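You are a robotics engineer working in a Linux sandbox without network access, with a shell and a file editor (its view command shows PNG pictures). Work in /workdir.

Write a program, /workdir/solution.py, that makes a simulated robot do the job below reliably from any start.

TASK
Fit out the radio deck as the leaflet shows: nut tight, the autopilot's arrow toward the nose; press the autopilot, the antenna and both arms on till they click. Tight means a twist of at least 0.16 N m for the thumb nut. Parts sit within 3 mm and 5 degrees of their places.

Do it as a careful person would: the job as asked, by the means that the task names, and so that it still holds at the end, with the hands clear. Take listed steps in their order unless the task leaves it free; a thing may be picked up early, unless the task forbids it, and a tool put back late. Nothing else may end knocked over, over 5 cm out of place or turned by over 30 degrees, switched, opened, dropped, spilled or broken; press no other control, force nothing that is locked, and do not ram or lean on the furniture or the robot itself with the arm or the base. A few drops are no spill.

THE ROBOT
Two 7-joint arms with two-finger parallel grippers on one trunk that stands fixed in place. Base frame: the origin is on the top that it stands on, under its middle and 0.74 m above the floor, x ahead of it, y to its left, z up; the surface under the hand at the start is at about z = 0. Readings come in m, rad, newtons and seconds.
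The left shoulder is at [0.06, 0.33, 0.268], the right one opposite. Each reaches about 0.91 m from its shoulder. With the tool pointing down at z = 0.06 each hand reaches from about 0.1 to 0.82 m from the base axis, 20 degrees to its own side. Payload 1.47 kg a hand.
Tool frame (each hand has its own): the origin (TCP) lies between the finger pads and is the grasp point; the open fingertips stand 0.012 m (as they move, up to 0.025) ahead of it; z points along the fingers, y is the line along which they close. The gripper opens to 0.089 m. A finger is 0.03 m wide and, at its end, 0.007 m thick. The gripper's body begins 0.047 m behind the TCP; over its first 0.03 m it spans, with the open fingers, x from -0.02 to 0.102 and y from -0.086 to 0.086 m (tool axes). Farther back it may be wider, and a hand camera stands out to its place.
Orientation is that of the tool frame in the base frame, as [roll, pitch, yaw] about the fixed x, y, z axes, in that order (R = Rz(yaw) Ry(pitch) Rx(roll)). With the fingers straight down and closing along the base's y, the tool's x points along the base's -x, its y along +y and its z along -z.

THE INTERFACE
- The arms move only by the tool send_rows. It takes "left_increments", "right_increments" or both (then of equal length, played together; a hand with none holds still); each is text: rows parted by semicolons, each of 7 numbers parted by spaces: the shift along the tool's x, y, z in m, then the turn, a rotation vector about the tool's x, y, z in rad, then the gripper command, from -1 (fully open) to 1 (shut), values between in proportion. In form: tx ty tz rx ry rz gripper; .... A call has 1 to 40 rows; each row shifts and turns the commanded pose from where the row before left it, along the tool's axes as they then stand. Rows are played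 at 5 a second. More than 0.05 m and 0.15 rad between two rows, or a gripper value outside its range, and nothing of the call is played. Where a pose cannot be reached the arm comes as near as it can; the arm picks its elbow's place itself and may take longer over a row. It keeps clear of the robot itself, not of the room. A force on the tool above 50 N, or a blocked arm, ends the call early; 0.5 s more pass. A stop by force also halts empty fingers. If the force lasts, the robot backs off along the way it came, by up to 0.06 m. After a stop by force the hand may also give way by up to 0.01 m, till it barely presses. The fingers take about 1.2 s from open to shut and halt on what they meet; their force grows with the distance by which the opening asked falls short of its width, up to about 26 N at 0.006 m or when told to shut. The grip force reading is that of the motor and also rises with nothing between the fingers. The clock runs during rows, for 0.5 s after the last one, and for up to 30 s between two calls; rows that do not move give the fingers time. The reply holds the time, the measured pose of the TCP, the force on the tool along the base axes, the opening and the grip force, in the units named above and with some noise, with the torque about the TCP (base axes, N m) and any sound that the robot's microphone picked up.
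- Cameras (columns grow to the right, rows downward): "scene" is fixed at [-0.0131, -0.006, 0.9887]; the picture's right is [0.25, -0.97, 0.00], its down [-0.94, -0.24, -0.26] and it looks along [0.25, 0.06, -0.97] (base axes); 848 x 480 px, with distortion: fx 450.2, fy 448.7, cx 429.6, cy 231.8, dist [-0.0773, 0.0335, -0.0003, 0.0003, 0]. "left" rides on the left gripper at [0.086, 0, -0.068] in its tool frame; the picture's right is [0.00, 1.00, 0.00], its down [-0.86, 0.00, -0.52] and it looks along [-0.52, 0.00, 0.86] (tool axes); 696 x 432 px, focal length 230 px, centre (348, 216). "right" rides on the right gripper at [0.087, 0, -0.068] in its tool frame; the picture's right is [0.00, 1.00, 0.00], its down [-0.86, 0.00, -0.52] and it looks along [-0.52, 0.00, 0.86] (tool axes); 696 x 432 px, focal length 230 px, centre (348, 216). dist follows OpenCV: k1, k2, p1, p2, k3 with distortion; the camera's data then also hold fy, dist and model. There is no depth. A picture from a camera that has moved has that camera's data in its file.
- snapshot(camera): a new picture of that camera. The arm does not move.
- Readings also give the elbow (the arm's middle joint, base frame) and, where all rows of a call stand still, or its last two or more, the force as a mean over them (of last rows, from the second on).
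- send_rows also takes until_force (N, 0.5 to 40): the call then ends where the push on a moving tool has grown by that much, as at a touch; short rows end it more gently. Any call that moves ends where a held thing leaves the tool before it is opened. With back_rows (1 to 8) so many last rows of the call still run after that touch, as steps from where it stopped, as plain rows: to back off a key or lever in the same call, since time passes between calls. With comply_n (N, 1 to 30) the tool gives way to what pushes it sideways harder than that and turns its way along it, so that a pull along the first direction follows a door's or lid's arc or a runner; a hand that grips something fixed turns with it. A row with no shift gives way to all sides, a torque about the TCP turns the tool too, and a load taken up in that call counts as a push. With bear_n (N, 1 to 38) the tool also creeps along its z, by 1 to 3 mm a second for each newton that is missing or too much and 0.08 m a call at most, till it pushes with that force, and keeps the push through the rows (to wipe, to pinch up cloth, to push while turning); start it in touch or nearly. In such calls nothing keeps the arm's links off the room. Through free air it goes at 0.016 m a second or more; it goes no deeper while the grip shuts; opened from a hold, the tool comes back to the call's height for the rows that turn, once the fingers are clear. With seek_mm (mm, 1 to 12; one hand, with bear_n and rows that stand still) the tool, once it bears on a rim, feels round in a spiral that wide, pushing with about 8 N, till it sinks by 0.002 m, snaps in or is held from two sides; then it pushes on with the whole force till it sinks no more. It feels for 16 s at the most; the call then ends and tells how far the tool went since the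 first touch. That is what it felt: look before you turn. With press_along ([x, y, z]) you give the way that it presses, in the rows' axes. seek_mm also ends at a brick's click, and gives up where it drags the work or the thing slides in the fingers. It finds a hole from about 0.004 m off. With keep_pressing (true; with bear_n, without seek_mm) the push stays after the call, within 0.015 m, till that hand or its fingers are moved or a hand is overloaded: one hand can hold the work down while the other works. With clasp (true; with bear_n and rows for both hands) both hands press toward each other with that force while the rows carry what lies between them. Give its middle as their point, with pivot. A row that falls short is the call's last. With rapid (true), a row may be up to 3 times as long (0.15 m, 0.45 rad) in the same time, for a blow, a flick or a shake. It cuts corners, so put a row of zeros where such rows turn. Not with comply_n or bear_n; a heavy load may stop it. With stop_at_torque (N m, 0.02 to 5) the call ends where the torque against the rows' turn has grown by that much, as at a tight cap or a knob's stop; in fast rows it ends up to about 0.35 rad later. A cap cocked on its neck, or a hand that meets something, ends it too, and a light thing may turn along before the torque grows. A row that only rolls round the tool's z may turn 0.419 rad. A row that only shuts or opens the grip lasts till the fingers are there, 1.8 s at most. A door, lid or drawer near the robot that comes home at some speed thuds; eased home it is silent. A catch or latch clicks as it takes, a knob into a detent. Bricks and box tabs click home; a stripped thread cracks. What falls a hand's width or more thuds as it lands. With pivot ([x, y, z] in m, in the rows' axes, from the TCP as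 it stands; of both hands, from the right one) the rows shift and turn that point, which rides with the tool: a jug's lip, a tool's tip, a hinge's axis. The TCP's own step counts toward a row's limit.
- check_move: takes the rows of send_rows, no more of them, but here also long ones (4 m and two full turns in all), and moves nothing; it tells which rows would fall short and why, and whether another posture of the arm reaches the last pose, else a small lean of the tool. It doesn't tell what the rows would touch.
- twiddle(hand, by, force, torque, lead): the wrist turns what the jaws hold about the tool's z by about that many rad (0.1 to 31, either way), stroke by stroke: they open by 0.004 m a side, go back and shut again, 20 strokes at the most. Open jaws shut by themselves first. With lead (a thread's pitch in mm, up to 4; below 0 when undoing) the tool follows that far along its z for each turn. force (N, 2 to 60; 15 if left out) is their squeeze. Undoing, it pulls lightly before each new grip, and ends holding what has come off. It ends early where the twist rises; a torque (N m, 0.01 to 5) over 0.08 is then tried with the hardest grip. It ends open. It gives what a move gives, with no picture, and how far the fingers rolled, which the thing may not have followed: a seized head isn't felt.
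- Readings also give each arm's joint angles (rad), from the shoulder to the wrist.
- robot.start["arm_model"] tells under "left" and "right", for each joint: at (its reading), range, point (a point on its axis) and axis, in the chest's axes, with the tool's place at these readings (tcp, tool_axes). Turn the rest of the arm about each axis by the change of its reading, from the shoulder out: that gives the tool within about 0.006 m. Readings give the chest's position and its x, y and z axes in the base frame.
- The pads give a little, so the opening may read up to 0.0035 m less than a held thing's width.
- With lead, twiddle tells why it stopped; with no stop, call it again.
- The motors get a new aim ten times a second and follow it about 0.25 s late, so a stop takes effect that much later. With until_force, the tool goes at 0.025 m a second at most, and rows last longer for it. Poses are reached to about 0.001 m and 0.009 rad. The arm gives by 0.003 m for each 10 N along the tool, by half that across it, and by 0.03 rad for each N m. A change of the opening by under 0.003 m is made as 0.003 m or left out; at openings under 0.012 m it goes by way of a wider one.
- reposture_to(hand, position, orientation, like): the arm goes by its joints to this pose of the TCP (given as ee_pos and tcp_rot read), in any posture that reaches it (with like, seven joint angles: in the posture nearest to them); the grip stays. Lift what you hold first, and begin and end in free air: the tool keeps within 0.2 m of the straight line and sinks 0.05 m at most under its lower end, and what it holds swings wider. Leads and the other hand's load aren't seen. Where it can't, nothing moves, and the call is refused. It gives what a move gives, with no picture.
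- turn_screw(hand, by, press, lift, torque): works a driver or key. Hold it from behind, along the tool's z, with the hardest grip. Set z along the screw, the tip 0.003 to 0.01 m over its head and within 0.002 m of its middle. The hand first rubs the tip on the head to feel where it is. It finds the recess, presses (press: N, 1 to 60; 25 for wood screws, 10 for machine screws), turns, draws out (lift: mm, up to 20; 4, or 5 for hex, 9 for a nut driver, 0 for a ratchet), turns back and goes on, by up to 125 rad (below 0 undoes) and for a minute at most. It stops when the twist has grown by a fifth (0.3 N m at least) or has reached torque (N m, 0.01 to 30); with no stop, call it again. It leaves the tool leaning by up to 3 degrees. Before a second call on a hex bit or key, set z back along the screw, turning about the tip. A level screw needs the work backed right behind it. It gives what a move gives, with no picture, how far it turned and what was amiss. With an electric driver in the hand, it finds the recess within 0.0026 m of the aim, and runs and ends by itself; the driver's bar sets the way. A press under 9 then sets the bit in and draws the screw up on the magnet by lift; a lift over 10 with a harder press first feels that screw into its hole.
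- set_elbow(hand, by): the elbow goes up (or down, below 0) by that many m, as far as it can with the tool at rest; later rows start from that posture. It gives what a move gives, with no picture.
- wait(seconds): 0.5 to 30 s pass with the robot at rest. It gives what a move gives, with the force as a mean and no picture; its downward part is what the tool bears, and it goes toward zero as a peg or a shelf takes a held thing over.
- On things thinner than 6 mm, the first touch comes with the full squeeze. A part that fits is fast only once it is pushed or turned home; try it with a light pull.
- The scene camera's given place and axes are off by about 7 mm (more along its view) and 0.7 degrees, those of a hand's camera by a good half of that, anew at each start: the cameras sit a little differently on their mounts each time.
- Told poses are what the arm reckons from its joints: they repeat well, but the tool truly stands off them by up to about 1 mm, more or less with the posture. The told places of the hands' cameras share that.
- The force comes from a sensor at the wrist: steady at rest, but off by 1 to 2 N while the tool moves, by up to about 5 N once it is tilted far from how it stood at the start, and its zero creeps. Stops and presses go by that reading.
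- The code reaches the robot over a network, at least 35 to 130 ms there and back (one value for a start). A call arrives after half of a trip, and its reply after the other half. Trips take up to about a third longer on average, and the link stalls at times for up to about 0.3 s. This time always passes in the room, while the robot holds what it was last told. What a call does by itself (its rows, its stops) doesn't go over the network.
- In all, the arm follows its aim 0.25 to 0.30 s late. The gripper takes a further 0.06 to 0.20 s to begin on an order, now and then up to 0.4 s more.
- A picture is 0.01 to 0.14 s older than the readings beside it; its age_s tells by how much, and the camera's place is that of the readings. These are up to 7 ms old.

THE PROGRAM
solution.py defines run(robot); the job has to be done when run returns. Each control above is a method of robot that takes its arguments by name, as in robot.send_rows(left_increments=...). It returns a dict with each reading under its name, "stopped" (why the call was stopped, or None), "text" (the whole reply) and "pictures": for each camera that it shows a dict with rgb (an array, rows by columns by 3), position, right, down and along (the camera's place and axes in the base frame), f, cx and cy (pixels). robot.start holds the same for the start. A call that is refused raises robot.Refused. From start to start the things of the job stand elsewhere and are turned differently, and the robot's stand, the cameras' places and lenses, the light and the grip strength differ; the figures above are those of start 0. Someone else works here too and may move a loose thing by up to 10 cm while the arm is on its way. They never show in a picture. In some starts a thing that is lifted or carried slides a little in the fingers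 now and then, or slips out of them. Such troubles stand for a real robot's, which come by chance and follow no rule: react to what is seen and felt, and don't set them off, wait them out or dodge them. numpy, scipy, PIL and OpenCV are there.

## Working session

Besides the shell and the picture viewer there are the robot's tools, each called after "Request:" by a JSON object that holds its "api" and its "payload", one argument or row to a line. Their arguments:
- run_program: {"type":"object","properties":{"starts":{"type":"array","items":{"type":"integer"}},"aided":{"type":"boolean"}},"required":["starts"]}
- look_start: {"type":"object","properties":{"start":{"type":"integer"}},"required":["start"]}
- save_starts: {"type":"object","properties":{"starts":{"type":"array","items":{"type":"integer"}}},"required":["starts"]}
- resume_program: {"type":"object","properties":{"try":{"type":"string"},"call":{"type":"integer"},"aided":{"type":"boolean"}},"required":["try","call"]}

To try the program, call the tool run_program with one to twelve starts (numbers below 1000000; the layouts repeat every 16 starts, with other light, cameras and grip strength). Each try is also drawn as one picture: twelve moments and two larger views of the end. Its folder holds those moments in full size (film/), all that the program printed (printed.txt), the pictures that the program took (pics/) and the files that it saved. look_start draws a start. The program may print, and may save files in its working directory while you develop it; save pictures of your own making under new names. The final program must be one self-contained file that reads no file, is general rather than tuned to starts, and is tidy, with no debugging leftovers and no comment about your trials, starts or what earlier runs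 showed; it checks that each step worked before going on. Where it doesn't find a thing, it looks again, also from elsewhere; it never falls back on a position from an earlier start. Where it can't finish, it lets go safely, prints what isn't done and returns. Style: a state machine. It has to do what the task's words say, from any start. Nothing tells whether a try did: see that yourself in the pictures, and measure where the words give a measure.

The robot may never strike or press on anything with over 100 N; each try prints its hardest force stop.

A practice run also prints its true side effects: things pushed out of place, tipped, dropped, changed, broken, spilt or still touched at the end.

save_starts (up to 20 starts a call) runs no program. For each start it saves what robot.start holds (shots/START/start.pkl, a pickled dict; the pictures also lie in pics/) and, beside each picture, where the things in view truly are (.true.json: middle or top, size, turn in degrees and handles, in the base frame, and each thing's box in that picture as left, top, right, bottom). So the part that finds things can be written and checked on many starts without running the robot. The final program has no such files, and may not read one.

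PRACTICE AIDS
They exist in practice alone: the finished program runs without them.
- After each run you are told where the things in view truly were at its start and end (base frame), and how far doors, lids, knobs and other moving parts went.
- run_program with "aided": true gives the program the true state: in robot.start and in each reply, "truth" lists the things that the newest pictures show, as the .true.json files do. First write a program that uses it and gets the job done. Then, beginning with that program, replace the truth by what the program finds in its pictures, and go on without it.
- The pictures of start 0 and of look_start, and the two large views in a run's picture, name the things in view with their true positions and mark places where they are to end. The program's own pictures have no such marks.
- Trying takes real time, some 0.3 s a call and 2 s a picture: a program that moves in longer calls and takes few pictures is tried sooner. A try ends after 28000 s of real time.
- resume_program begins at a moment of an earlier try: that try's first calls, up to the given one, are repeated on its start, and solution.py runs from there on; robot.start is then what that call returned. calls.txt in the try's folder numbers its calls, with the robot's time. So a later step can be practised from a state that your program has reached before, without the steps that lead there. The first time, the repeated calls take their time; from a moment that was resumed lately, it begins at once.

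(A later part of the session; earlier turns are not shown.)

```bash
cd /workdir; cat src/a_head.py src/b_geom.py src/c_things.py
```

```text
import contextlib
import functools
import re
import warnings

import cv2
import numpy as np
from scipy import ndimage
from scipy.spatial.transform import Rotation

# ---------------------------------------------------------------- geometry

X, Y, Z = np.eye(3)
rad = np.radians


def unit(v):
    return np.asarray(v, float) / np.linalg.norm(v)


def skew(v):
    return np.array([[0, -v[2], v[1]], [v[2], 0, -v[0]], [-v[1], v[0], 0]])


def turn(vector):
    """Rotation matrix of a rotation vector."""
    angle = np.linalg.norm(vector)
    if angle < 1e-12:
        return np.eye(3)
    k = skew(np.asarray(vector) / angle)
    return np.eye(3) + np.sin(angle) * k + (1 - np.cos(angle)) * k @ k


def turn_vector(matrix):
    return Rotation.from_matrix(matrix).as_rotvec()


def pose(place=(0, 0, 0), axes=None):
    t = np.eye(4)
    t[:3, 3] = place
    if axes is not None:
        t[:3, :3] = axes
    return t


def flat_pose(x, y, yaw, z=0.0):
    return pose((x, y, z), turn(Z * yaw))


def twist(v):
    """Pose of three shifts and a rotation vector."""
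    return pose(v[:3], turn(v[3:6]))


def inverse(t):
    return pose(-t[:3, :3].T @ t[:3, 3], t[:3, :3].T)


def apply(t, points):
    return np.asarray(points) @ t[:3, :3].T + t[:3, 3]


def shifted(t, by):
    return pose(by) @ t


def wrap(angle):
    return (angle + np.pi) % (2 * np.pi) - np.pi


def angle_between(a, b):
    return float(np.arccos(np.clip(unit(a) @ unit(b), -1, 1)))


def apart(a, b, point=(0, 0, 0)):
    """How far a point lies apart in two poses, and the angle between them."""
    return np.linalg.norm(apply(a, point) - apply(b, point)), np.linalg.norm(turn_vector(a[:3, :3].T @ b[:3, :3]))


def rectangle(sx, sy, cx=0.0, cy=0.0):
    return np.array([(-1, -1), (1, -1), (1, 1), (-1, 1)]) * (sx / 2, sy / 2) + (cx, cy)


def circle(diameter, cx=0.0, cy=0.0, sides=20):
    a = np.arange(sides) * 2 * np.pi / sides
    return np.c_[np.cos(a), np.sin(a)] * diameter / 2 * 1.008 + (cx, cy)


class Solid:
    """A convex body of one colour through outlines at given heights, in mm; a mark is a thin patch on a face."""

    def __init__(self, colour, layers, axes=(0, 1, 2), mark=False):
        rings = np.array([np.c_[outline, np.full(len(outline), z)] for outline, z in layers]) / 1000
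        self.rings = rings[:, :, np.argsort(axes)]
        self.colour, self.mark = colour, mark
        self.corners = self.rings.reshape(-1, 3)
        low, high = self.rings[:-1], self.rings[1:]
        sides = np.cross(np.roll(high, -1, 1) - low, high - np.roll(low, -1, 1))
        lids = [np.cross(r - r.mean(0), np.roll(r, -1, 0) - r.mean(0)).sum(0) for r in self.rings[[0, -1]]]
        normals = np.vstack([sides.reshape(-1, 3), lids])
        anchors = np.vstack([low.reshape(-1, 3), self.rings[[0, -1], 0]])
        normals *= np.sign(((anchors - self.corners.mean(0)) * normals).sum(1))[:, None]
        self.normals = normals / np.linalg.norm(normals, axis=1)[:, None]
        self.offsets = (self.normals * anchors).sum(1)
        count = self.rings.shape[1]
        walls = self.normals[:-2].reshape(-1, count, 3)
        bands = np.concatenate([np.tile(self.normals[-2], (1, count, 1)), walls, np.tile(self.normals[-1], (1, count, 1))])
        around = np.stack([self.rings, np.roll(self.rings, -1, 1), bands[:-1], bands[1:]], 2)
        upright = np.stack([low, high, walls, np.roll(walls, 1, 1)], 2)
        self.edges = around[-1] if mark else np.concatenate([around, upright]).reshape(-1, 4, 3)


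def prism(colour, outline, z0, z1, axes=(0, 1, 2)):
    return Solid(colour, [(outline, z0), (outline, z1)], axes)


def mark(colour, outline, z, side=1, axes=(0, 1, 2)):
    return Solid(colour, [(outline, z - 0.05 * side), (outline, z + 0.05 * side)], axes, mark=True)


def block(colour, sx, sy, profile, cx=0.0, cy=0.0):
    """A box whose profile lists heights and how far the walls are drawn in there."""
    return Solid(colour, [(rectangle(sx - 2 * k, sy - 2 * k, cx, cy), z) for z, k in profile])


def lathe(colour, profile, cx=0.0, cy=0.0, sides=20):
    """A round body whose profile lists heights and diameters."""
    return Solid(colour, [(circle(d, cx, cy, sides), z) for z, d in profile])


class Shape:
    """A union of convex solids."""

    def __init__(self, solids):
        self.solids = solids
        self.normals = np.vstack([s.normals for s in solids])
        self.offsets = np.concatenate([s.offsets for s in solids])
        counts = [len(s.offsets) for s in solids]
        self.first = np.cumsum([0] + counts[:-1])
        self.colours = np.array([s.colour for s in solids])
        self.edges = np.concatenate([s.edges for s in solids])
        self.corners = np.vstack([s.corners for s in solids if not s.mark] or [solids[0].corners])
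        self.middle = (self.corners.min(0) + self.corners.max(0)) / 2
        self.radius = np.linalg.norm(self.corners - self.middle, axis=1).max()
        self.centres = np.array([s.corners.mean(0) for s in solids])
        self.radii = np.array([np.linalg.norm(s.corners - c, axis=1).max() for s, c in zip(solids, self.centres)])

    def cast(self, eye, rays):
        """First hits of rays from the eye: the multiple of each ray, the colour and the normal there."""
        depth = np.full(len(rays), np.inf)
        colour = np.full(len(rays), NOTHING)
        normal = np.zeros((len(rays), 3))
        directions = rays / np.sqrt((rays ** 2).sum(1))[:, None]

        def passing(index, centre, radius):
            tangent = ((centre - eye) ** 2).sum() - radius ** 2
            return index[directions[index] @ (centre - eye) > np.sqrt(tangent)] if tangent > 0 else index

        near = passing(np.arange(len(rays)), self.middle, self.radius)
        for solid, centre, radius in zip(self.solids, self.centres, self.radii):
            index = passing(near, centre, radius)
            if not len(index):
                continue
            slope = rays[index] @ solid.normals.T
            slope[slope == 0] = 1e-12
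            t = (solid.offsets - solid.normals @ eye) / slope
            entries = np.where(slope < 0, t, -np.inf)
            enter = entries.max(1)
            hit = (enter < np.where(slope > 0, t, np.inf).min(1)) & (enter > 0) & (enter < depth[index])
            index = index[hit]
            depth[index], colour[index] = enter[hit], solid.colour
            normal[index] = solid.normals[entries[hit].argmax(1)]
        return depth, colour, normal

    def gap(self, points):
        """Distance of each point from the shape (a lower bound; below zero inside)."""
        heights = points @ self.normals.T - self.offsets
        return np.maximum.reduceat(heights, self.first, axis=1).min(1)

    def skin(self, spacing):
        """Evenly spread points on the outside, with their normals (as long as the area that each stands for) and colours."""
        low, high = self.corners.min(0), self.corners.max(0)
        counts = np.maximum(np.round((high - low) / spacing), 2).astype(int)
        cell, pieces = (high - low) / counts, []
        for axis in range(3):
            lines = [[self.middle[k]] if k == axis else low[k] + cell[k] * (np.arange(counts[k]) + 0.5) for k in range(3)]
            grid = np.stack(np.meshgrid(*lines), -1).reshape(-1, 3)
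            for side in (-50, 50):
                eye = self.middle + side * np.eye(3)[axis]
                depth, colour, normal = self.cast(eye, grid - eye)
                hit = np.isfinite(depth) & (np.abs(normal).argmax(1) == axis)
                area = cell.prod() / cell[axis] / np.abs(normal[hit, axis])
                pieces.append((eye + depth[hit, None] * (grid[hit] - eye), normal[hit] * area[:, None], colour[hit]))
        return [np.concatenate(column) for column in zip(*pieces)]

    def cloud(self):
        """Points on the faces and edges, dense enough to keep a finger out."""
        spacing = 0.015 if self.radius > 0.2 else 0.004
        lines = [np.linspace(a, b, int(2 * np.linalg.norm(b - a) / spacing) + 2)
                 for s in self.solids if not s.mark for a, b in s.edges[:, :2]]
        points = np.vstack([self.skin(spacing)[0], *lines])
        return points[np.unique(np.round(points / (0.35 * spacing)), axis=0, return_index=True)[1]]
# ---------------------------------------------------------------- the things, in mm

# Each colour is told relative to the table's, in logarithms: brightness, red against blue and green against magenta.
NOTHING, UNKNOWN, TABLE, BROWN, PAPER, WOOD, CHAR, GREY, SKY, BLUE, RED, ORANGE, BLACK, WHITE, STEEL, GOLD = range(16)
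TONES = np.array([  # mean, spread
    [(0, 0, 0), (9, 9, 9)], [(-1, 0, 0), (9, 9, 9)],
    [(-0.05, 0, 0), (0.22, 0.022, 0.01)], [(-0.3, 0.56, 0), (0.15, 0.05, 0.02)],
    [(0.25, 0.09, -0.03), (0.22, 0.03, 0.015)], [(0.15, 0.34, 0.04), (0.2, 0.045, 0.018)],
    [(-1.2, 0.15, 0), (0.4, 0.18, 0.04)], [(-0.65, -0.03, -0.05), (0.32, 0.04, 0.017)],
    [(-0.55, -0.85, -0.03), (0.2, 0.13, 0.035)], [(-0.75, -0.6, -0.1), (0.35, 0.17, 0.03)],
    [(-0.7, 1.15, -0.45), (0.45, 0.4, 0.15)], [(-0.45, 0.85, -0.08), (0.45, 0.27, 0.045)],
    [(-0.95, 0.01, -0.04), (0.38, 0.04, 0.02)], [(0.28, 0.055, -0.032), (0.28, 0.035, 0.015)],
    [(-0.05, 0.13, -0.02), (0.3, 0.09, 0.025)], [(-0.25, 0.65, 0.1), (0.4, 0.3, 0.1)]])
TONE_OF_LOGS = np.array([(1 / 3, 1, -0.5), (1 / 3, 0, 1), (1 / 3, -1, -0.5)], np.float32)
PALETTE = 125 * np.exp(TONES[:, 0] @ np.linalg.inv(TONE_OF_LOGS))

DECK_TOP = 34.7
SLOTS, STUD_X, SPLINE_X, AUTOPILOT_Y, BATTERY_Y, SOCKET_Y = (28, -28), -9, 10, 84, 144, 202


def cradle(y, length, width, height):
    """Two U-shaped walls on the deck that face each other."""
    outlines = [rectangle(4, width, s * (length - 4) / 2, y) for s in (-1, 1)]
    outlines += [rectangle(15, 4, s * (length - 15) / 2, y + r * (width - 4) / 2) for s in (-1, 1) for r in (-1, 1)]
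    return [prism(GREY, outline, DECK_TOP, DECK_TOP + height) for outline in outlines]


def deck_shape():
    """The origin lies on the table between the slots, y points to the nose and x to the splines' side."""
    top = DECK_TOP
    outline = np.array([(-48, -55), (48, -55), (48, 190), (34, 230), (-34, 230), (-48, 190)])
    plate = prism(CHAR, outline, top - 4.8, top - 0.1)
    plate.edges = plate.edges[:len(outline)]
    solids = [plate, mark(WOOD, outline, top - 0.1), prism(SKY, rectangle(44, 30, 0, AUTOPILOT_Y), top, top + 1.4),
              lathe(STEEL, [(top, 12), (top + 7.4, 12)], STUD_X), lathe(STEEL, [(top, 6), (top + 30.4, 6)], STUD_X, 0, 12),
              lathe(GREY, [(top, 25.7), (top + 2.3, 25.7)], 0, SOCKET_Y),
              lathe(GREY, [(top, 17.8), (top + 20.4, 17.8)], 0, SOCKET_Y), mark(BLACK, circle(10.1, 0, SOCKET_Y), top + 20.4)]
    solids += [mark(CHAR, rectangle(40.7, 20.7, 0, y), top) for y in SLOTS]
    for y in (-52, 57, 180):
        for support in (prism(UNKNOWN, rectangle(128, 18, 0, y), 0, 3), prism(CHAR, rectangle(95, 6, 0, y), 3, top - 4.8)):
            support.edges = support.edges[:0]
            solids.append(support)
    return Shape(solids + cradle(AUTOPILOT_Y, 58.8, 44.8, 6.2) + cradle(BATTERY_Y, 79, 43, 8.2))


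def fingertip(opening):
    """How far the fingertips stand ahead of the TCP, in m."""
    return np.interp(opening, [0.011, 0.022, 0.033, 0.04, 0.056, 0.071, 0.089],
                     [0.0247, 0.0246, 0.0239, 0.0232, 0.0209, 0.017, 0.0113])


def gripper_shape(opening):
    """What a hand's camera sees of its own gripper, in the tool's frame."""
    half, tip = opening * 500, fingertip(opening) * 1000

    def blade(x, end, r):
        return np.array([(-x, tip - 39), (x, tip - 39), (x, end - r), (x - r, end), (r - x, end), (-x, end - r)])

    layers = [(blade(14.8, tip - 0.5, 2), 0, 2), (blade(15.9, tip, 2), 2, 7.2), (blade(8.5, tip - 7, 4), 7.2, 14),
              (rectangle(30, 50, 0, tip - 62), 2, 42)]
    fingers = [prism(UNKNOWN, outline, s * (half + a), s * (half + b), (0, 2, 1)) for outline, a, b in layers for s in (-1, 1)]
    return Shape(fingers + [prism(UNKNOWN, rectangle(66, 130), -120, -47)])


def servo_shape():
    label = mark(WHITE, rectangle(30, 17, 0, 14), -10, -1, (0, 2, 1))
    return Shape([block(BLUE, 40, 20, [(0, 1.4), (1.4, 0), (35.4, 0), (36.3, 0.9)]), prism(BLUE, rectangle(54, 19), 26.2, 28.7),
                  lathe(BLUE, [(36.3, 13), (38.3, 13)], SPLINE_X),
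                  lathe(GOLD, [(38.3, 5.4), (44, 5.4), (44.8, 4)], SPLINE_X, 0, 12), label])


def bar_shape():
    lips = [block(RED, 4, 13, [(0, 0.8), (0.8, 0), (6, 0)], s * 41) for s in (-1, 1)]
    hole = circle(6.6, sides=12)
    return Shape([prism(RED, rectangle(86, 13), 6, 12.8), mark(CHAR, hole, 12.8), mark(CHAR, hole, 6, -1), *lips])


def nut_shape():
    return Shape([lathe(BLACK, [(0, 13), (0.6, 14), (9, 14)]), lathe(BLACK, [(9, 25.3), (20, 25.3)])])


def servo_arm_shape():
    plate = np.array([(-18, -3.5), (0, -6), (18, -3.5), (18, 3.5), (0, 6), (-18, 3.5)])
    return Shape([lathe(WHITE, [(0, 11), (0.5, 12), (6, 12)]), prism(WHITE, plate, 6, 10)])


def battery_shape():
    return Shape([block(ORANGE, 70, 34, [(0, 1.8), (1.8, 0), (18.2, 0), (20, 1.8)]), mark(GREY, rectangle(60, 27), 20)])


def autopilot_shape():
    arrow = [mark(WHITE, np.array([(-11.3, 1.5), (11.3, 1.5), (0, 14.5)]), 17), mark(WHITE, rectangle(9, 15, 0, -6), 17)]
    return Shape([block(BLACK, 50, 36, [(0, 1.3), (1.3, 0), (15.7, 0), (17, 1.3)]), *arrow])


def antenna_shape():
    return Shape([lathe(BLACK, [(0, 7.6), (1, 9.6), (44, 9.6)], sides=12),
                  lathe(WHITE, [(44, 37.8), (45.6, 42), (54.2, 42), (57.7, 37.2)], sides=24)])


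def strip_shape():
    pegs = [lathe(GREY, [(8, 9), (13.9, 9)], x, 0, 12) for x in (-54, 0, 54)]
    return Shape([prism(GREY, rectangle(144, 40), 0, 8), *pegs])


def holder_shape():
    return Shape([lathe(GREY, [(0, 48), (3, 48)], sides=24), lathe(GREY, [(3, 17), (19.5, 17)])])


def board_shape():
    """A leaflet that leans back; the origin is the middle of its foot and x points behind it."""
    return Shape([Solid(PAPER, [(rectangle(4, 420, 2), 0), (rectangle(4, 420, 137), 265)])])


class Kind:
    """A sort of thing.

    turns tells how often it looks the same in a turn about its z. downs are the directions that can point down while
    it lies on the table; a perch is a height at which it may be found upright but is not to be put. A pinch is two
    opposite flats for the jaws: the axis across them, their middle and the size of the box that they span.
    """

    def __init__(self, name, shape, colour, turns=1, downs=((0, 0, -1),), pinches=(), perch=None):
        self.name, self.shape, self.colour = name, shape, colour
        self.symmetries = np.array([flat_pose(0, 0, 2 * np.pi * k / turns) for k in range(turns)])
        self.rests = [self.rest(down) for down in downs]
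        self.stances = self.rests if perch is None else [pose(Z * perch / 1000), *self.rests]
        self.pinches = [(axis, np.array(middle) / 1000, np.array(size) / 1000) for axis, middle, size in pinches]
        self.skin = shape.skin(min(shape.radius / 7, 0.014))
        points, _, colours = self.skin
        self.anchor = points[colours == colour].mean(0)

    def rest(self, down):
        """The pose in which the thing lies on the table with that direction down."""
        across = np.cross(down, -Z)
        axes = turn((unit(across) if across.any() else Y) * angle_between(down, -Z))
        return pose(-Z * (self.shape.corners @ axes[2]).min(), axes)


class Thing:
    """One thing of a kind. Its pose is None while it is held or lost; then `near` is where to look for it first."""

    def __init__(self, kind, place=None):
        self.kind, self.shape, self.pose = kind, kind.shape, place
        self.fixed, self.near = kind not in LOOSE, None

    @property
    def middle(self):
        return apply(self.pose, self.shape.middle)

    def lose(self, near):
        self.pose, self.near, self.fixed = None, near, False


FOOT, TOP, SIDES, ENDS = (0, 0, -1), (0, 0, 1), [(0, 1, 0), (0, -1, 0)], [(1, 0, 0), (-1, 0, 0)]
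DECK = Kind('deck', deck_shape(), WOOD)
BOARD = Kind('leaflet', board_shape(), PAPER)
STRIP = Kind('peg strip', strip_shape(), GREY, 2)
HOLDER = Kind('antenna holder', holder_shape(), GREY, 24)
SERVO = Kind('servo', servo_shape(), BLUE, 1, [FOOT, *SIDES, (25, 0, -7), (-25, 0, -7), (-8.5, 0, 27)],
             [(1, (0, 0, 18.4), (38, 20, 34)), (0, (0, 0, 27.45), (54, 18, 2))])
BAR = Kind('clamp bar', bar_shape(), RED, 2, [FOOT, SIDES[0], ENDS[0], TOP],
           [(1, (0, 0, 9.4), (84, 13, 6)), (2, (0, 0, 9.4), (76, 12, 6.8))])
NUT = Kind('thumb nut', nut_shape(), BLACK, 24, [FOOT, ENDS[0], (9, 0, -5.3), TOP],
           [(1, (0, 0, 14.5), (2, 25.3, 10)), (2, (0, 0, 10), (10, 10, 20))])
SERVO_ARM = Kind('servo arm', servo_arm_shape(), WHITE, 2, [FOOT, TOP, (0.14, 1, 0), (-0.14, 1, 0)],
                 [(1, (0, 0, 5.2), (2, 12, 9.2)), (2, (0, 0, 5), (8, 8, 10)), (0, (0, 0, 8), (36, 6.5, 3.5))], perch=14)
BATTERY = Kind('battery', battery_shape(), ORANGE, 2, [FOOT, SIDES[0], ENDS[0], TOP],
               [(1, (0, 0, 10), (68, 34, 16.4)), (0, (0, 0, 10), (70, 32, 16.4))])
AUTOPILOT = Kind('autopilot', autopilot_shape(), BLACK, 1, [FOOT, *SIDES, *ENDS, TOP],
                 [(1, (0, 0, 8.5), (48, 36, 14.4)), (0, (0, 0, 8.5), (50, 34, 14.4))])
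ANTENNA = Kind('antenna', antenna_shape(), WHITE, 24, [ENDS[0], (45, 0, -16.8), TOP],
               [(1, (0, 0, 49.9), (2, 42, 8.6)), (2, (12, 0, 50.85), (12, 16, 13.7))], perch=0)
LOOSE = [STRIP, BATTERY, BAR, SERVO, SERVO, ANTENNA, AUTOPILOT, HOLDER, SERVO_ARM, SERVO_ARM, NUT]


def stand_shape(shoulders):
    """The arms' bases and the camera's mast."""
    solids = [lathe(UNKNOWN, [(0, 70), (900, 70)], sides=12), lathe(UNKNOWN, [(0, 120), (45, 120)], sides=12)]
    for x, y, z in np.array(shoulders) * 1000:
        solids += [lathe(UNKNOWN, [(0, 130), (15, 130)], x, y, 12), lathe(UNKNOWN, [(0, 100), (z, 100)], x, y, 12)]
    return Shape(solids)
```

```bash
cd /workdir; cat src/d_view.py src/e_edges.py src/f_arm.py
```

```text
# ---------------------------------------------------------------- pictures

def camera_pose(picture):
    return pose(picture['position'], turn(turn_vector(np.c_[picture['right'], picture['down'], picture['along']])))


class View:
    """A picture of a hand's camera, and what is known to stand in it."""

    def __init__(self, picture, arm):
        self.rgb = picture['rgb'].astype(np.float32)
        self.f, self.centre = picture['f'], np.array([picture['cx'], picture['cy']]) - 0.5
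        self.told, self.arm, self.gripper = camera_pose(picture), arm, gripper_shape(arm.opening)
        self.tool = self.told @ inverse(arm.mount)
        grey = self.rgb.mean(2)
        self.size = np.array(grey.shape[::-1])
        self.grain = max(0.6, 1.5 * np.median(np.abs(grey - cv2.blur(grey, (3, 3)))))
        self.coarse_rays = self.rays(np.mgrid[0:self.size[1]:2, 0:self.size[0]:2][::-1].reshape(2, -1).T + 0.5)
        self.layers = {}
        self.expect([])
        self.likeness = self.compare_colours()

    @property
    def pose(self):
        return self.told @ self.arm.mount_error

    def project(self, points):
        return points[..., :2] / np.maximum(points[..., 2:], 1e-3) * self.f + self.centre

    def rays(self, pixels):
        return np.c_[(pixels - self.centre) / self.f, np.ones(len(pixels))]

    def inside(self, pixels, margin):
        return ((pixels > margin) & (pixels < self.size - 1 - margin)).all(-1)

    def sample(self, pixels):
        return cv2.remap(self.rgb, pixels.astype(np.float32), None, cv2.INTER_CUBIC, borderMode=cv2.BORDER_REPLICATE)

    def compare_colours(self):
        """For each colour and pixel, 1 where no other colour fits better, falling to 0."""
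        smooth = cv2.GaussianBlur(self.rgb, (0, 0), 0.7) + 8
        tones = np.log(smooth) @ TONE_OF_LOGS
        ground = apply(self.pose, self.coarse_rays * np.minimum(self.depth, 9)[:, None])
        bench = (self.backdrop == TABLE) & (np.abs(ground[:, 0] - 0.28) < 0.2) & (np.abs(ground[:, 1] - 0.2) < 0.5)
        samples = tones[::2, ::2].reshape(-1, 3)[bench]
        table = np.median(samples, 0) if self.arm.table_tone is None else self.arm.table_tone
        for _ in range(3):
            alike = samples[(np.abs(samples - table) < (0.6, 0.04, 0.02)).all(1)]
            table = np.median(alike, 0) if len(alike) > 1000 else table
        if self.arm.table_tone is None:
            self.arm.table_tone = table
        noise = np.array([0, 0.5, 0.4], np.float32) * np.float32(self.grain) / smooth.mean(2, keepdims=True)
        odds = []
        for mean, spread in TONES[TABLE:].astype(np.float32):
            variance = spread ** 2 + noise ** 2
            distance = ((tones - (table + mean)) ** 2 / variance) @ np.ones(3, np.float32)
            odds.append(-3.5 * np.log1p(distance / 4) - 0.5 * np.log(variance[..., 0] * variance[..., 1] * variance[..., 2]))
        odds = np.array(odds)
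        likeness = np.clip(1.15 + (odds - np.maximum(odds.max(0), 2)) / 3.5, 0, 1)
        return np.concatenate([np.ones_like(likeness[:2]), likeness]).astype(np.float16)

    def expect(self, things):
        """Lets the picture's backdrop be the table, the gripper and these things."""
        sink = -self.coarse_rays @ self.pose[2, :3]
        self.depth = np.where(sink > 1e-3, self.pose[2, 3] / np.maximum(sink, 1e-3), np.inf)
        self.backdrop = np.where(sink > 1e-3, TABLE, NOTHING)
        self.scene = []
        self.add(self.gripper, self.tool)
        for thing in things:
            self.add(thing.shape, thing.pose)

    def add(self, shape, place):
        t = inverse(self.pose) @ place
        key = shape, t.tobytes()
        if key not in self.layers:
            depth, colour, _ = shape.cast(inverse(t)[:3, 3], self.coarse_rays @ t[:3, :3])
            hit = np.flatnonzero(np.isfinite(depth))
            self.layers[key] = hit, depth[hit], colour[hit]
        hit, depth, colour = self.layers[key]
        nearer = depth < self.depth[hit]
        if nearer.any():
            self.depth[hit[nearer]], self.backdrop[hit[nearer]] = depth[nearer], colour[nearer]
            self.scene.append((shape, t))

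    def behind(self, points):
        """For points in the camera's frame: their pixels, the backdrop's colour there and whether they are in sight."""
        pixels = self.project(points)
        column, row = np.moveaxis(np.clip(pixels + 0.5, 0, self.size - 1).astype(int), -1, 0)
        cell = row // 2 * (self.size[0] // 2) + column // 2
        in_sight = self.inside(pixels, 1) & (points[..., 2] > 0.02) & (points[..., 2] * 0.98 - 0.002 < self.depth[cell])
        return row, column, self.backdrop[cell], in_sight

    def evidence(self, points, colours):
        """How much better these colours explain the picture at the points than the backdrop does, and what is in sight."""
        row, column, backdrop, in_sight = self.behind(points)
        rival = np.maximum(self.likeness[backdrop, row, column].astype(np.float32), 0.35)
        return (self.likeness[colours, row, column] - rival) * in_sight, in_sight

    def rate(self, skin, places):
        """The evidence, in pixels, for a thing with this skin at each of the places."""
        points, normals, colours = skin
        t = (inverse(self.pose) @ places).astype(np.float32)
        axes = t[:, :3, :3].transpose(0, 2, 1)
        seen = points.astype(np.float32) @ axes + t[:, None, :3, 3]
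        area = -np.einsum('nmk,nmk->nm', normals.astype(np.float32) @ axes, seen) / np.maximum(seen[..., 2], 0.02) ** 3
        return (self.evidence(seen, colours)[0] * np.maximum(area, 0)).sum(1) * self.f ** 2

    def weigh(self, shape, place):
        """The same, pixel by pixel, for one place; also how many pixels are in sight and how many there could be."""
        t = inverse(self.pose) @ place
        corners = self.project(apply(t, shape.corners))
        low, high = np.maximum(corners.min(0), -100), np.minimum(corners.max(0), self.size + 100)
        if (high <= low).any() or apply(t, shape.middle)[2] < 0.03:
            return np.zeros(3)
        stride = int(np.sqrt((high - low).prod() / 4000)) + 1
        rays = self.rays(np.mgrid[int(low[0]):high[0] + 1:stride, int(low[1]):high[1] + 1:stride].reshape(2, -1).T)
        depth, colour, _ = cast_scene([(shape, t)], rays)
        hit = np.isfinite(depth)
        gain, in_sight = self.evidence(rays[hit] * depth[hit, None], colour[hit])
        return np.array([gain.sum(), in_sight.sum(), hit.sum()]) * stride ** 2
# ---------------------------------------------------------------- fitting shapes to the edges in pictures

def cast_scene(scene, rays):
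    """Casts rays from the origin at a list of (shape, pose in the camera's frame)."""
    depth, colour, normal = np.full(len(rays), np.inf), np.full(len(rays), NOTHING), np.zeros((len(rays), 3))
    for shape, t in scene:
        d, c, n = shape.cast(-t[:3, :3].T @ t[:3, 3], rays @ t[:3, :3])
        nearer = d < depth
        depth[nearer], colour[nearer], normal[nearer] = d[nearer], c[nearer], n[nearer] @ t[:3, :3].T
    return depth, colour, normal


class Outline:
    """Points on the edges of a shape that a picture should show, and where the picture has those edges."""

    def __init__(self, view, shape, t, others=(), spacing=3.0):
        self.view = view
        a, b, na, nb = shape.edges.transpose(1, 0, 2)
        eye = -t[:3, :3].T @ t[:3, 3]
        front_a, front_b = ((eye - a) * na).sum(1) > 0, ((eye - a) * nb).sum(1) > 0
        ca, cb = apply(t, a), apply(t, b)
        use = (front_a != front_b) | (front_a & ((na * nb).sum(1) < 0.5))
        use = np.flatnonzero(use & (ca[:, 2] > 0.01) & (cb[:, 2] > 0.01))
        lengths = np.minimum(np.linalg.norm(view.project(ca[use]) - view.project(cb[use]), axis=1), 900)
        ends = np.cumsum(lengths)
        at = np.arange(spacing / 2, ends[-1] if len(ends) else 0, spacing)
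        k = np.searchsorted(ends, at)
        self.edge, self.share = use[k], ((ends[k] - at) / lengths[k])[:, None]
        self.points = self.on(shape)
        seen = apply(t, self.points)
        self.pixels = view.project(seen)
        tangent = view.project(seen + 1e-3 * (cb - ca)[self.edge]) - self.pixels
        self.normals = tangent[:, ::-1] * (1, -1) / np.linalg.norm(tangent, axis=1)[:, None]
        self.keep(view.inside(self.pixels, 4))
        probes = self.pixels + np.array([-2.4, -0.3, 0.3, 2.4])[:, None, None] * self.normals
        depth, colour, normal = cast_scene([(shape, t), *others], view.rays(probes.reshape(-1, 2)))
        depth, colour, normal = np.minimum(depth, 9).reshape(4, -1), colour.reshape(4, -1), normal.reshape(4, -1, 3)
        own = apply(t, self.points)[:, 2]
        unhidden = np.maximum(depth[1], depth[2]) > own - 0.002
        unhidden &= np.minimum(depth[1], depth[2]) > own - 0.004
        step = np.abs(depth[1] - depth[2]) > 0.004
        crease = (normal[1] * normal[2]).sum(1) < 0.6
        alone = (colour[0] == colour[1]) & (colour[2] == colour[3]) & (colour != UNKNOWN).all(0)
        self.contrast = PALETTE[colour[2]] - PALETTE[colour[1]]
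        self.sides = colour[1:3].T
        self.keep(unhidden & alone & ((colour[1] != colour[2]) | step | crease))

    def on(self, shape):
        a, b = shape.edges[self.edge, 0], shape.edges[self.edge, 1]
        return a * self.share + b * (1 - self.share)

    def keep(self, mask):
        for name, value in list(vars(self).items()):
            if name != 'view':
                setattr(self, name, value[mask])

    def search(self, t, reach):
        """Looks across each edge, within reach (pixels) of where the pose t puts it, for the picture's edge."""
        pixels = self.view.project(apply(t, self.points))
        if not len(pixels):
            self.found, self.weights = pixels, np.zeros(0)
            return
        steps = np.arange(-reach - 1.5, reach + 1.6, 0.5)
        tangents = self.normals[:, ::-1] * (1, -1)
        line = pixels[:, None] + steps[:, None] * self.normals[:, None]
        profile = sum(self.view.sample(line + k * tangents[:, None]) for k in (-1, 0, 1)) / 3
        slope = (profile[:, 4:] + profile[:, 3:-1] - profile[:, 1:-3] - profile[:, :-4]) / 3
        steps = steps[2:-2]
        strength = np.linalg.norm(slope, axis=2)
        size = np.linalg.norm(self.contrast, axis=1)
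        agreement = (slope * self.contrast[:, None]).sum(2) / (strength * size[:, None] + 1e-6)
        known = (size > 45) & (self.sides != NOTHING).all(1)
        liking = np.where(known[:, None], np.clip(0.45 + agreement, 0.08, 1), np.clip(0.85 + 0.3 * agreement, 0, 1))
        peak = (strength[:, 1:-1] >= strength[:, :-2]) & (strength[:, 1:-1] > strength[:, 2:])
        merit = np.sqrt(strength) * liking * np.exp(-0.5 * (steps / (0.7 * reach + 0.5)) ** 2)
        best = (merit[:, 1:-1] * peak).argmax(1)
        rows = np.arange(len(best))
        low, top, high = (strength[rows, best + k] for k in range(3))
        offset = steps[best + 1] + 0.25 * np.clip((high - low) / np.maximum(2 * top - low - high, 1e-6), -1, 1)
        self.found = pixels + offset[:, None] * self.normals
        clarity = np.maximum(top - 1.5 * self.view.grain, 0)
        self.weights = peak[rows, best] * liking[rows, best + 1] * clarity / (clarity + 4 * self.view.grain)

    def misses(self, t, points=None):
        seen = self.view.project(apply(t, self.points if points is None else points))
        return ((seen - self.found) * self.normals).sum(1)

    def support(self, t):
        """How many points on the edges between different colours the picture bears out, and how many there are."""
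        plain = self.sides[:, 0] != self.sides[:, 1]
        good = (np.abs(self.misses(t)) < 1.0) & (self.weights > 0.15)
        return good[plain].sum(), plain.sum()


def fit(targets, spread, reaches, spacing=3.0):
    """Finds the parameters with which shapes lie on the edges of pictures.

    Each target is (view, shape, placing, others): placing(parameters) is the shape's pose in the camera's frame and
    others(parameters) what else stands there. The parameters are expected to be zero, give or take the spread.
    Returns them, their covariance and each target's support (good points, all points).
    """
    spread = np.asarray(spread, float)
    x = np.zeros(len(spread))
    nudges = np.eye(len(x)) * 1e-5
    for k, reach in enumerate(reaches):
        if k < 2 or k == len(reaches) - 2:
            outlines = [Outline(view, shape, placing(x), others(x), spacing) for view, shape, placing, others in targets]
        slopes = []
        for outline, (_, _, placing, _) in zip(outlines, targets):
            outline.search(placing(x), reach)
            base = outline.misses(placing(x))
            slopes.append(np.column_stack([base] + [(outline.misses(placing(x + n)) - base) / 1e-5 for n in nudges]))
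        slopes, sure = np.vstack(slopes), np.concatenate([o.weights for o in outlines])
        base, jacobian = slopes[:, 0], slopes[:, 1:]
        step = np.zeros(len(x))
        for width in np.geomspace(reach, max(0.25 * reach, 0.45), 6):
            weights = sure / (1 + ((base + jacobian @ step) / width) ** 2) ** 2
            normal = jacobian.T @ (weights[:, None] * jacobian) + np.diag(spread ** -2)
            step = -np.linalg.solve(normal, jacobian.T @ (weights * base) + x / spread ** 2)
        x = x + step
    return x, np.linalg.inv(normal), np.array([o.support(t[2](x)) for o, t in zip(outlines, targets)])
# ---------------------------------------------------------------- the arms

FULL_OPENING, MOST_ROWS = 0.089, 40
DRAW, HOVER_HEIGHT, CARRY_HEIGHT = 0.045, 0.12, 0.085


class Trouble(Exception):
    """A step did not go as planned."""


class Refusal(Trouble):
    """The robot did not take an order."""


def tool_pose(place, heading, lean=0.0):
    """Fingers down, the camera on the side of the heading, and the fingers leaning toward that side."""
    return pose(place, turn(Z * heading) @ turn(-Y * lean) @ np.diag([1, -1, -1]))


def along(tools, distance):
    return tools @ pose(Z * distance)


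def backed_off(tools):
    """Tool poses drawn back along their z and then raised above all that lies on the table."""
    tools = along(tools, -DRAW)
    tools[..., 2, 3] = np.maximum(tools[..., 2, 3], HOVER_HEIGHT)
    return tools


def between(a, b, step=0.04, angle=0.13):
    """Poses along the straight way from a to b, without a."""
    swing = turn_vector(a[:3, :3].T @ b[:3, :3])
    shift = b[:3, 3] - a[:3, 3]
    count = int(max(1, np.ceil(np.linalg.norm(shift) / step), np.ceil(np.linalg.norm(swing) / angle)))
    return [pose(a[:3, 3] + shift * s, a[:3, :3] @ turn(swing * s)) for s in np.arange(1, count + 1) / count]


class Arm:
    """One arm with its gripper and camera: its kinematics, its readings and its controls."""

    def __init__(self, robot, name):
        model, chest = robot.start['arm_model'][name], np.array(robot.start['chest position'])
        self.robot, self.name = robot, name
        self.clicked = self.adrift = False
        self.zero = np.array(model['at'])
        self.low, self.high = np.array(model['range']).T
        self.pivots = np.array(model['point']) + chest
        self.axes = np.array([unit(axis) for axis in model['axis']])
        self.zero_tool = pose(np.array(model['tcp']) + chest, turn(turn_vector(np.array(model['tool_axes']).T)))
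        self.shoulder = self.pivots[0]
        self.read(robot.start)
        self.aim, self.asked = self.tool, FULL_OPENING
        self.mount = inverse(self.tool) @ camera_pose(robot.start['pictures'][name])
        self.mount_error = np.eye(4)
        self.calibrated, self.table_tone = False, None
        self.load, self.in_hand, self.grasped = None, None, 0.0

    def forward(self, joints):
        """The tool's poses and the joints' places and axes for rows of joint angles."""
        axes, shift = np.tile(np.eye(3), (len(joints), 1, 1)), np.zeros((len(joints), 3))
        places, directions = [], []
        for pivot, axis, angles in zip(self.pivots, self.axes, (joints - self.zero).T[:, :, None, None]):
            places.append(axes @ pivot + shift)
            directions.append(axes @ axis)
            axes = axes @ (np.eye(3) + np.sin(angles) * skew(axis) + (1 - np.cos(angles)) * skew(axis) @ skew(axis))
            shift = places[-1] - axes @ pivot
        motion = np.tile(np.eye(4), (len(joints), 1, 1))
        motion[:, :3, :3], motion[:, :3, 3] = axes, shift
        return motion @ self.zero_tool, np.stack(places, 1), np.stack(directions, 1)

    def solve(self, tools):
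        """Joint angles for tool poses with the elbow up, and whether they keep clear of the joints' ends."""
        tools = np.reshape(tools, (-1, 4, 4))
        wrist = tools[:, :3, 3] - 0.27 * tools[:, :3, 2] - self.shoulder
        joints = np.tile([0, 0, 0, 2.0, 0, 1.1, 0], (len(tools), 1))
        joints[:, 0] = np.arctan2(wrist[:, 1], wrist[:, 0]) * self.axes[0, 2]
        free = [0, 1, 3, 4, 5]
        for _ in range(16):
            now, places, axes = self.forward(joints)
            slopes = np.concatenate([np.cross(axes, now[:, None, :3, 3] - places),
                                     0.3 * np.cross(axes, now[:, None, :3, 2])], 2)[:, free]
            miss = np.c_[(tools - now)[:, :3, 3], 0.3 * (tools - now)[:, :3, 2]]
            step = np.linalg.solve(slopes @ slopes.transpose(0, 2, 1) + 2e-5 * np.eye(5), slopes @ miss[:, :, None])[:, :, 0]
            joints[:, free] += step / np.maximum(1, np.abs(step).max(1, keepdims=True) / 0.4)
        sine = (np.cross(now[:, :3, 0], tools[:, :3, 0]) * axes[:, 6]).sum(1)
        joints[:, 6] = np.arctan2(sine, (now[:, :3, 0] * tools[:, :3, 0]).sum(1))
        low = np.maximum(self.low + 0.1, [-2.2, -9, -9, 0.65, -1.9, 0.12, -2.85])
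        high = np.minimum(self.high - 0.03, [2.2, 9, 9, 9, 1.9, 9, 2.85])
        return joints, (np.abs(miss).max(1) < 5e-4) & (joints > low).all(1) & (joints < high).all(1)

    def links(self, joints):
        """Points along the arm's links, from the shoulder to the hand's camera, for rows of joint angles."""
        tools, places, axes = self.forward(joints)
        shoulder, upper_arm, elbow, wrist = places[:, [1, 2, 3, 5]].transpose(1, 0, 2)
        forearm = wrist - axes[:, 4] * (axes[:, 4] * (wrist - elbow)).sum(1, keepdims=True)
        housing, flange, camera = (tools[:, :3] @ (x, 0, z, 1) for x, z in ((0, -0.27), (0, -0.14), (0.07, -0.09)))
        legs = [(shoulder, upper_arm, 5), (elbow, forearm, 2), (forearm, wrist, 6), (housing, flange, 3), (camera, camera, 1)]
        return np.concatenate([np.linspace(*leg, axis=1) for leg in legs], 1)

    def read(self, reply):
        def reading(key):
            return np.array(reply[f'{self.name}_{key}'])
        self.tool = pose(reading('ee_pos'), Rotation.from_euler('xyz', reading('tcp_rot')).as_matrix())
        self.joints, self.opening = reading('joint angles'), float(reading('opening'))
        self.stopped = reply.get('stopped') or ''
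        for sound in re.findall('snap|click|pop', str(reply.get('heard'))):
            self.clicked = sound != 'pop'

    def call(self, control, **arguments):
        try:
            self.read(control(**arguments))
        except self.robot.Refused as refusal:
            self.stopped = ''
            raise Refusal(f'the robot refused: {refusal}') from refusal

    def rows(self, poses):
        steps = [inverse(a) @ b for a, b in zip([self.aim, *poses], poses)]
        command = np.clip(1 - 2 * self.asked / FULL_OPENING, -1, 1)
        return ';'.join(' '.join(f'{v:.6f}' for v in (*s[:3, 3], *turn_vector(s[:3, :3]), command)) for s in steps)

    def play(self, poses, **options):
        """Moves through the poses; tells whether the tool got to the last."""
        poses = [step for a, b in zip([self.aim, *poses], poses) for step in between(a, b)]
        if len(poses) > MOST_ROWS:
            return self.play(poses[:MOST_ROWS], **options) and self.play(poses[MOST_ROWS:], **options)
        self.call(self.robot.send_rows, **{f'{self.name}_increments': self.rows(poses)}, **options)
        miss = inverse(poses[-1]) @ self.tool
        arrived = not self.stopped and np.linalg.norm(miss[:3, 3]) < 0.006 and np.linalg.norm(turn_vector(miss[:3, :3])) < 0.05
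        touch = re.search(r"row (\d+).*on the row's line", self.stopped)
        if touch:
            start, end = [self.aim, *poses][int(touch[1]) - 1:][:2]
            way = unit((end - start)[:3, 3] + 1e-9)
            self.aim = shifted(end, way * (way @ (self.tool - end)[:3, 3]))
        else:
            self.aim = poses[-1] if arrived and not self.adrift else self.tool
        self.check_load()
        return arrived

    def has_lost_load(self):
        return self.load is not None and self.opening < self.grasped - 0.004

    def check_load(self):
        if self.has_lost_load():
            raise Trouble(f'the {self.load.kind.name} slipped out of the fingers')

    def line(self, *targets, step=0.015, **options):
        """Goes straight to one target after the other, in rows of that step."""
        if self.adrift:
            self.reposture(self.aim, self.joints)
        return self.play([row for a, b in zip([self.aim, *targets], targets) for row in between(a, b, step)], **options)

    def back_off(self):
        """Draws the fingers off what lies between them and takes them above the things on the table."""
        self.line(along(self.aim, -DRAW), backed_off(self.aim))

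    def grip(self, opening):
        self.asked = opening
        self.play([self.aim])

    def bear_down(self, force, rows, **options):
        """Pushes straight down; that leaves the commanded pose adrift from the tool's."""
        self.adrift = True
        self.play([self.aim] * rows, bear_n=force, press_along=(-self.aim[2, :3]).tolist(), **options)

    def screw_on(self, angle, torque, pitch):
        """Turns what lies between the jaws along its thread and leaves them open; tells whether it got tight."""
        self.load = None
        self.call(self.robot.twiddle, hand=self.name, by=angle, force=15, torque=torque, lead=pitch)
        self.aim, self.asked, self.adrift = self.tool, self.opening, True
        return 'rose to the torque' in self.stopped

    def reposture(self, target, joints):
        """Goes by the joints to the target, in the posture nearest to these angles."""
        with warnings.catch_warnings():
            warnings.simplefilter('ignore')
            angles = Rotation.from_matrix(target[:3, :3]).as_euler('xyz')
        try:
            self.call(self.robot.reposture_to, hand=self.name, position=target[:3, 3].tolist(), orientation=angles.tolist(),
                      like=joints.tolist())
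        except Refusal:
            return False
        self.aim, self.adrift = self.tool if self.stopped else target, False
        self.check_load()
        return not self.stopped

    def look(self):
        return View(self.robot.snapshot(camera=self.name)['pictures'][self.name], self)
```

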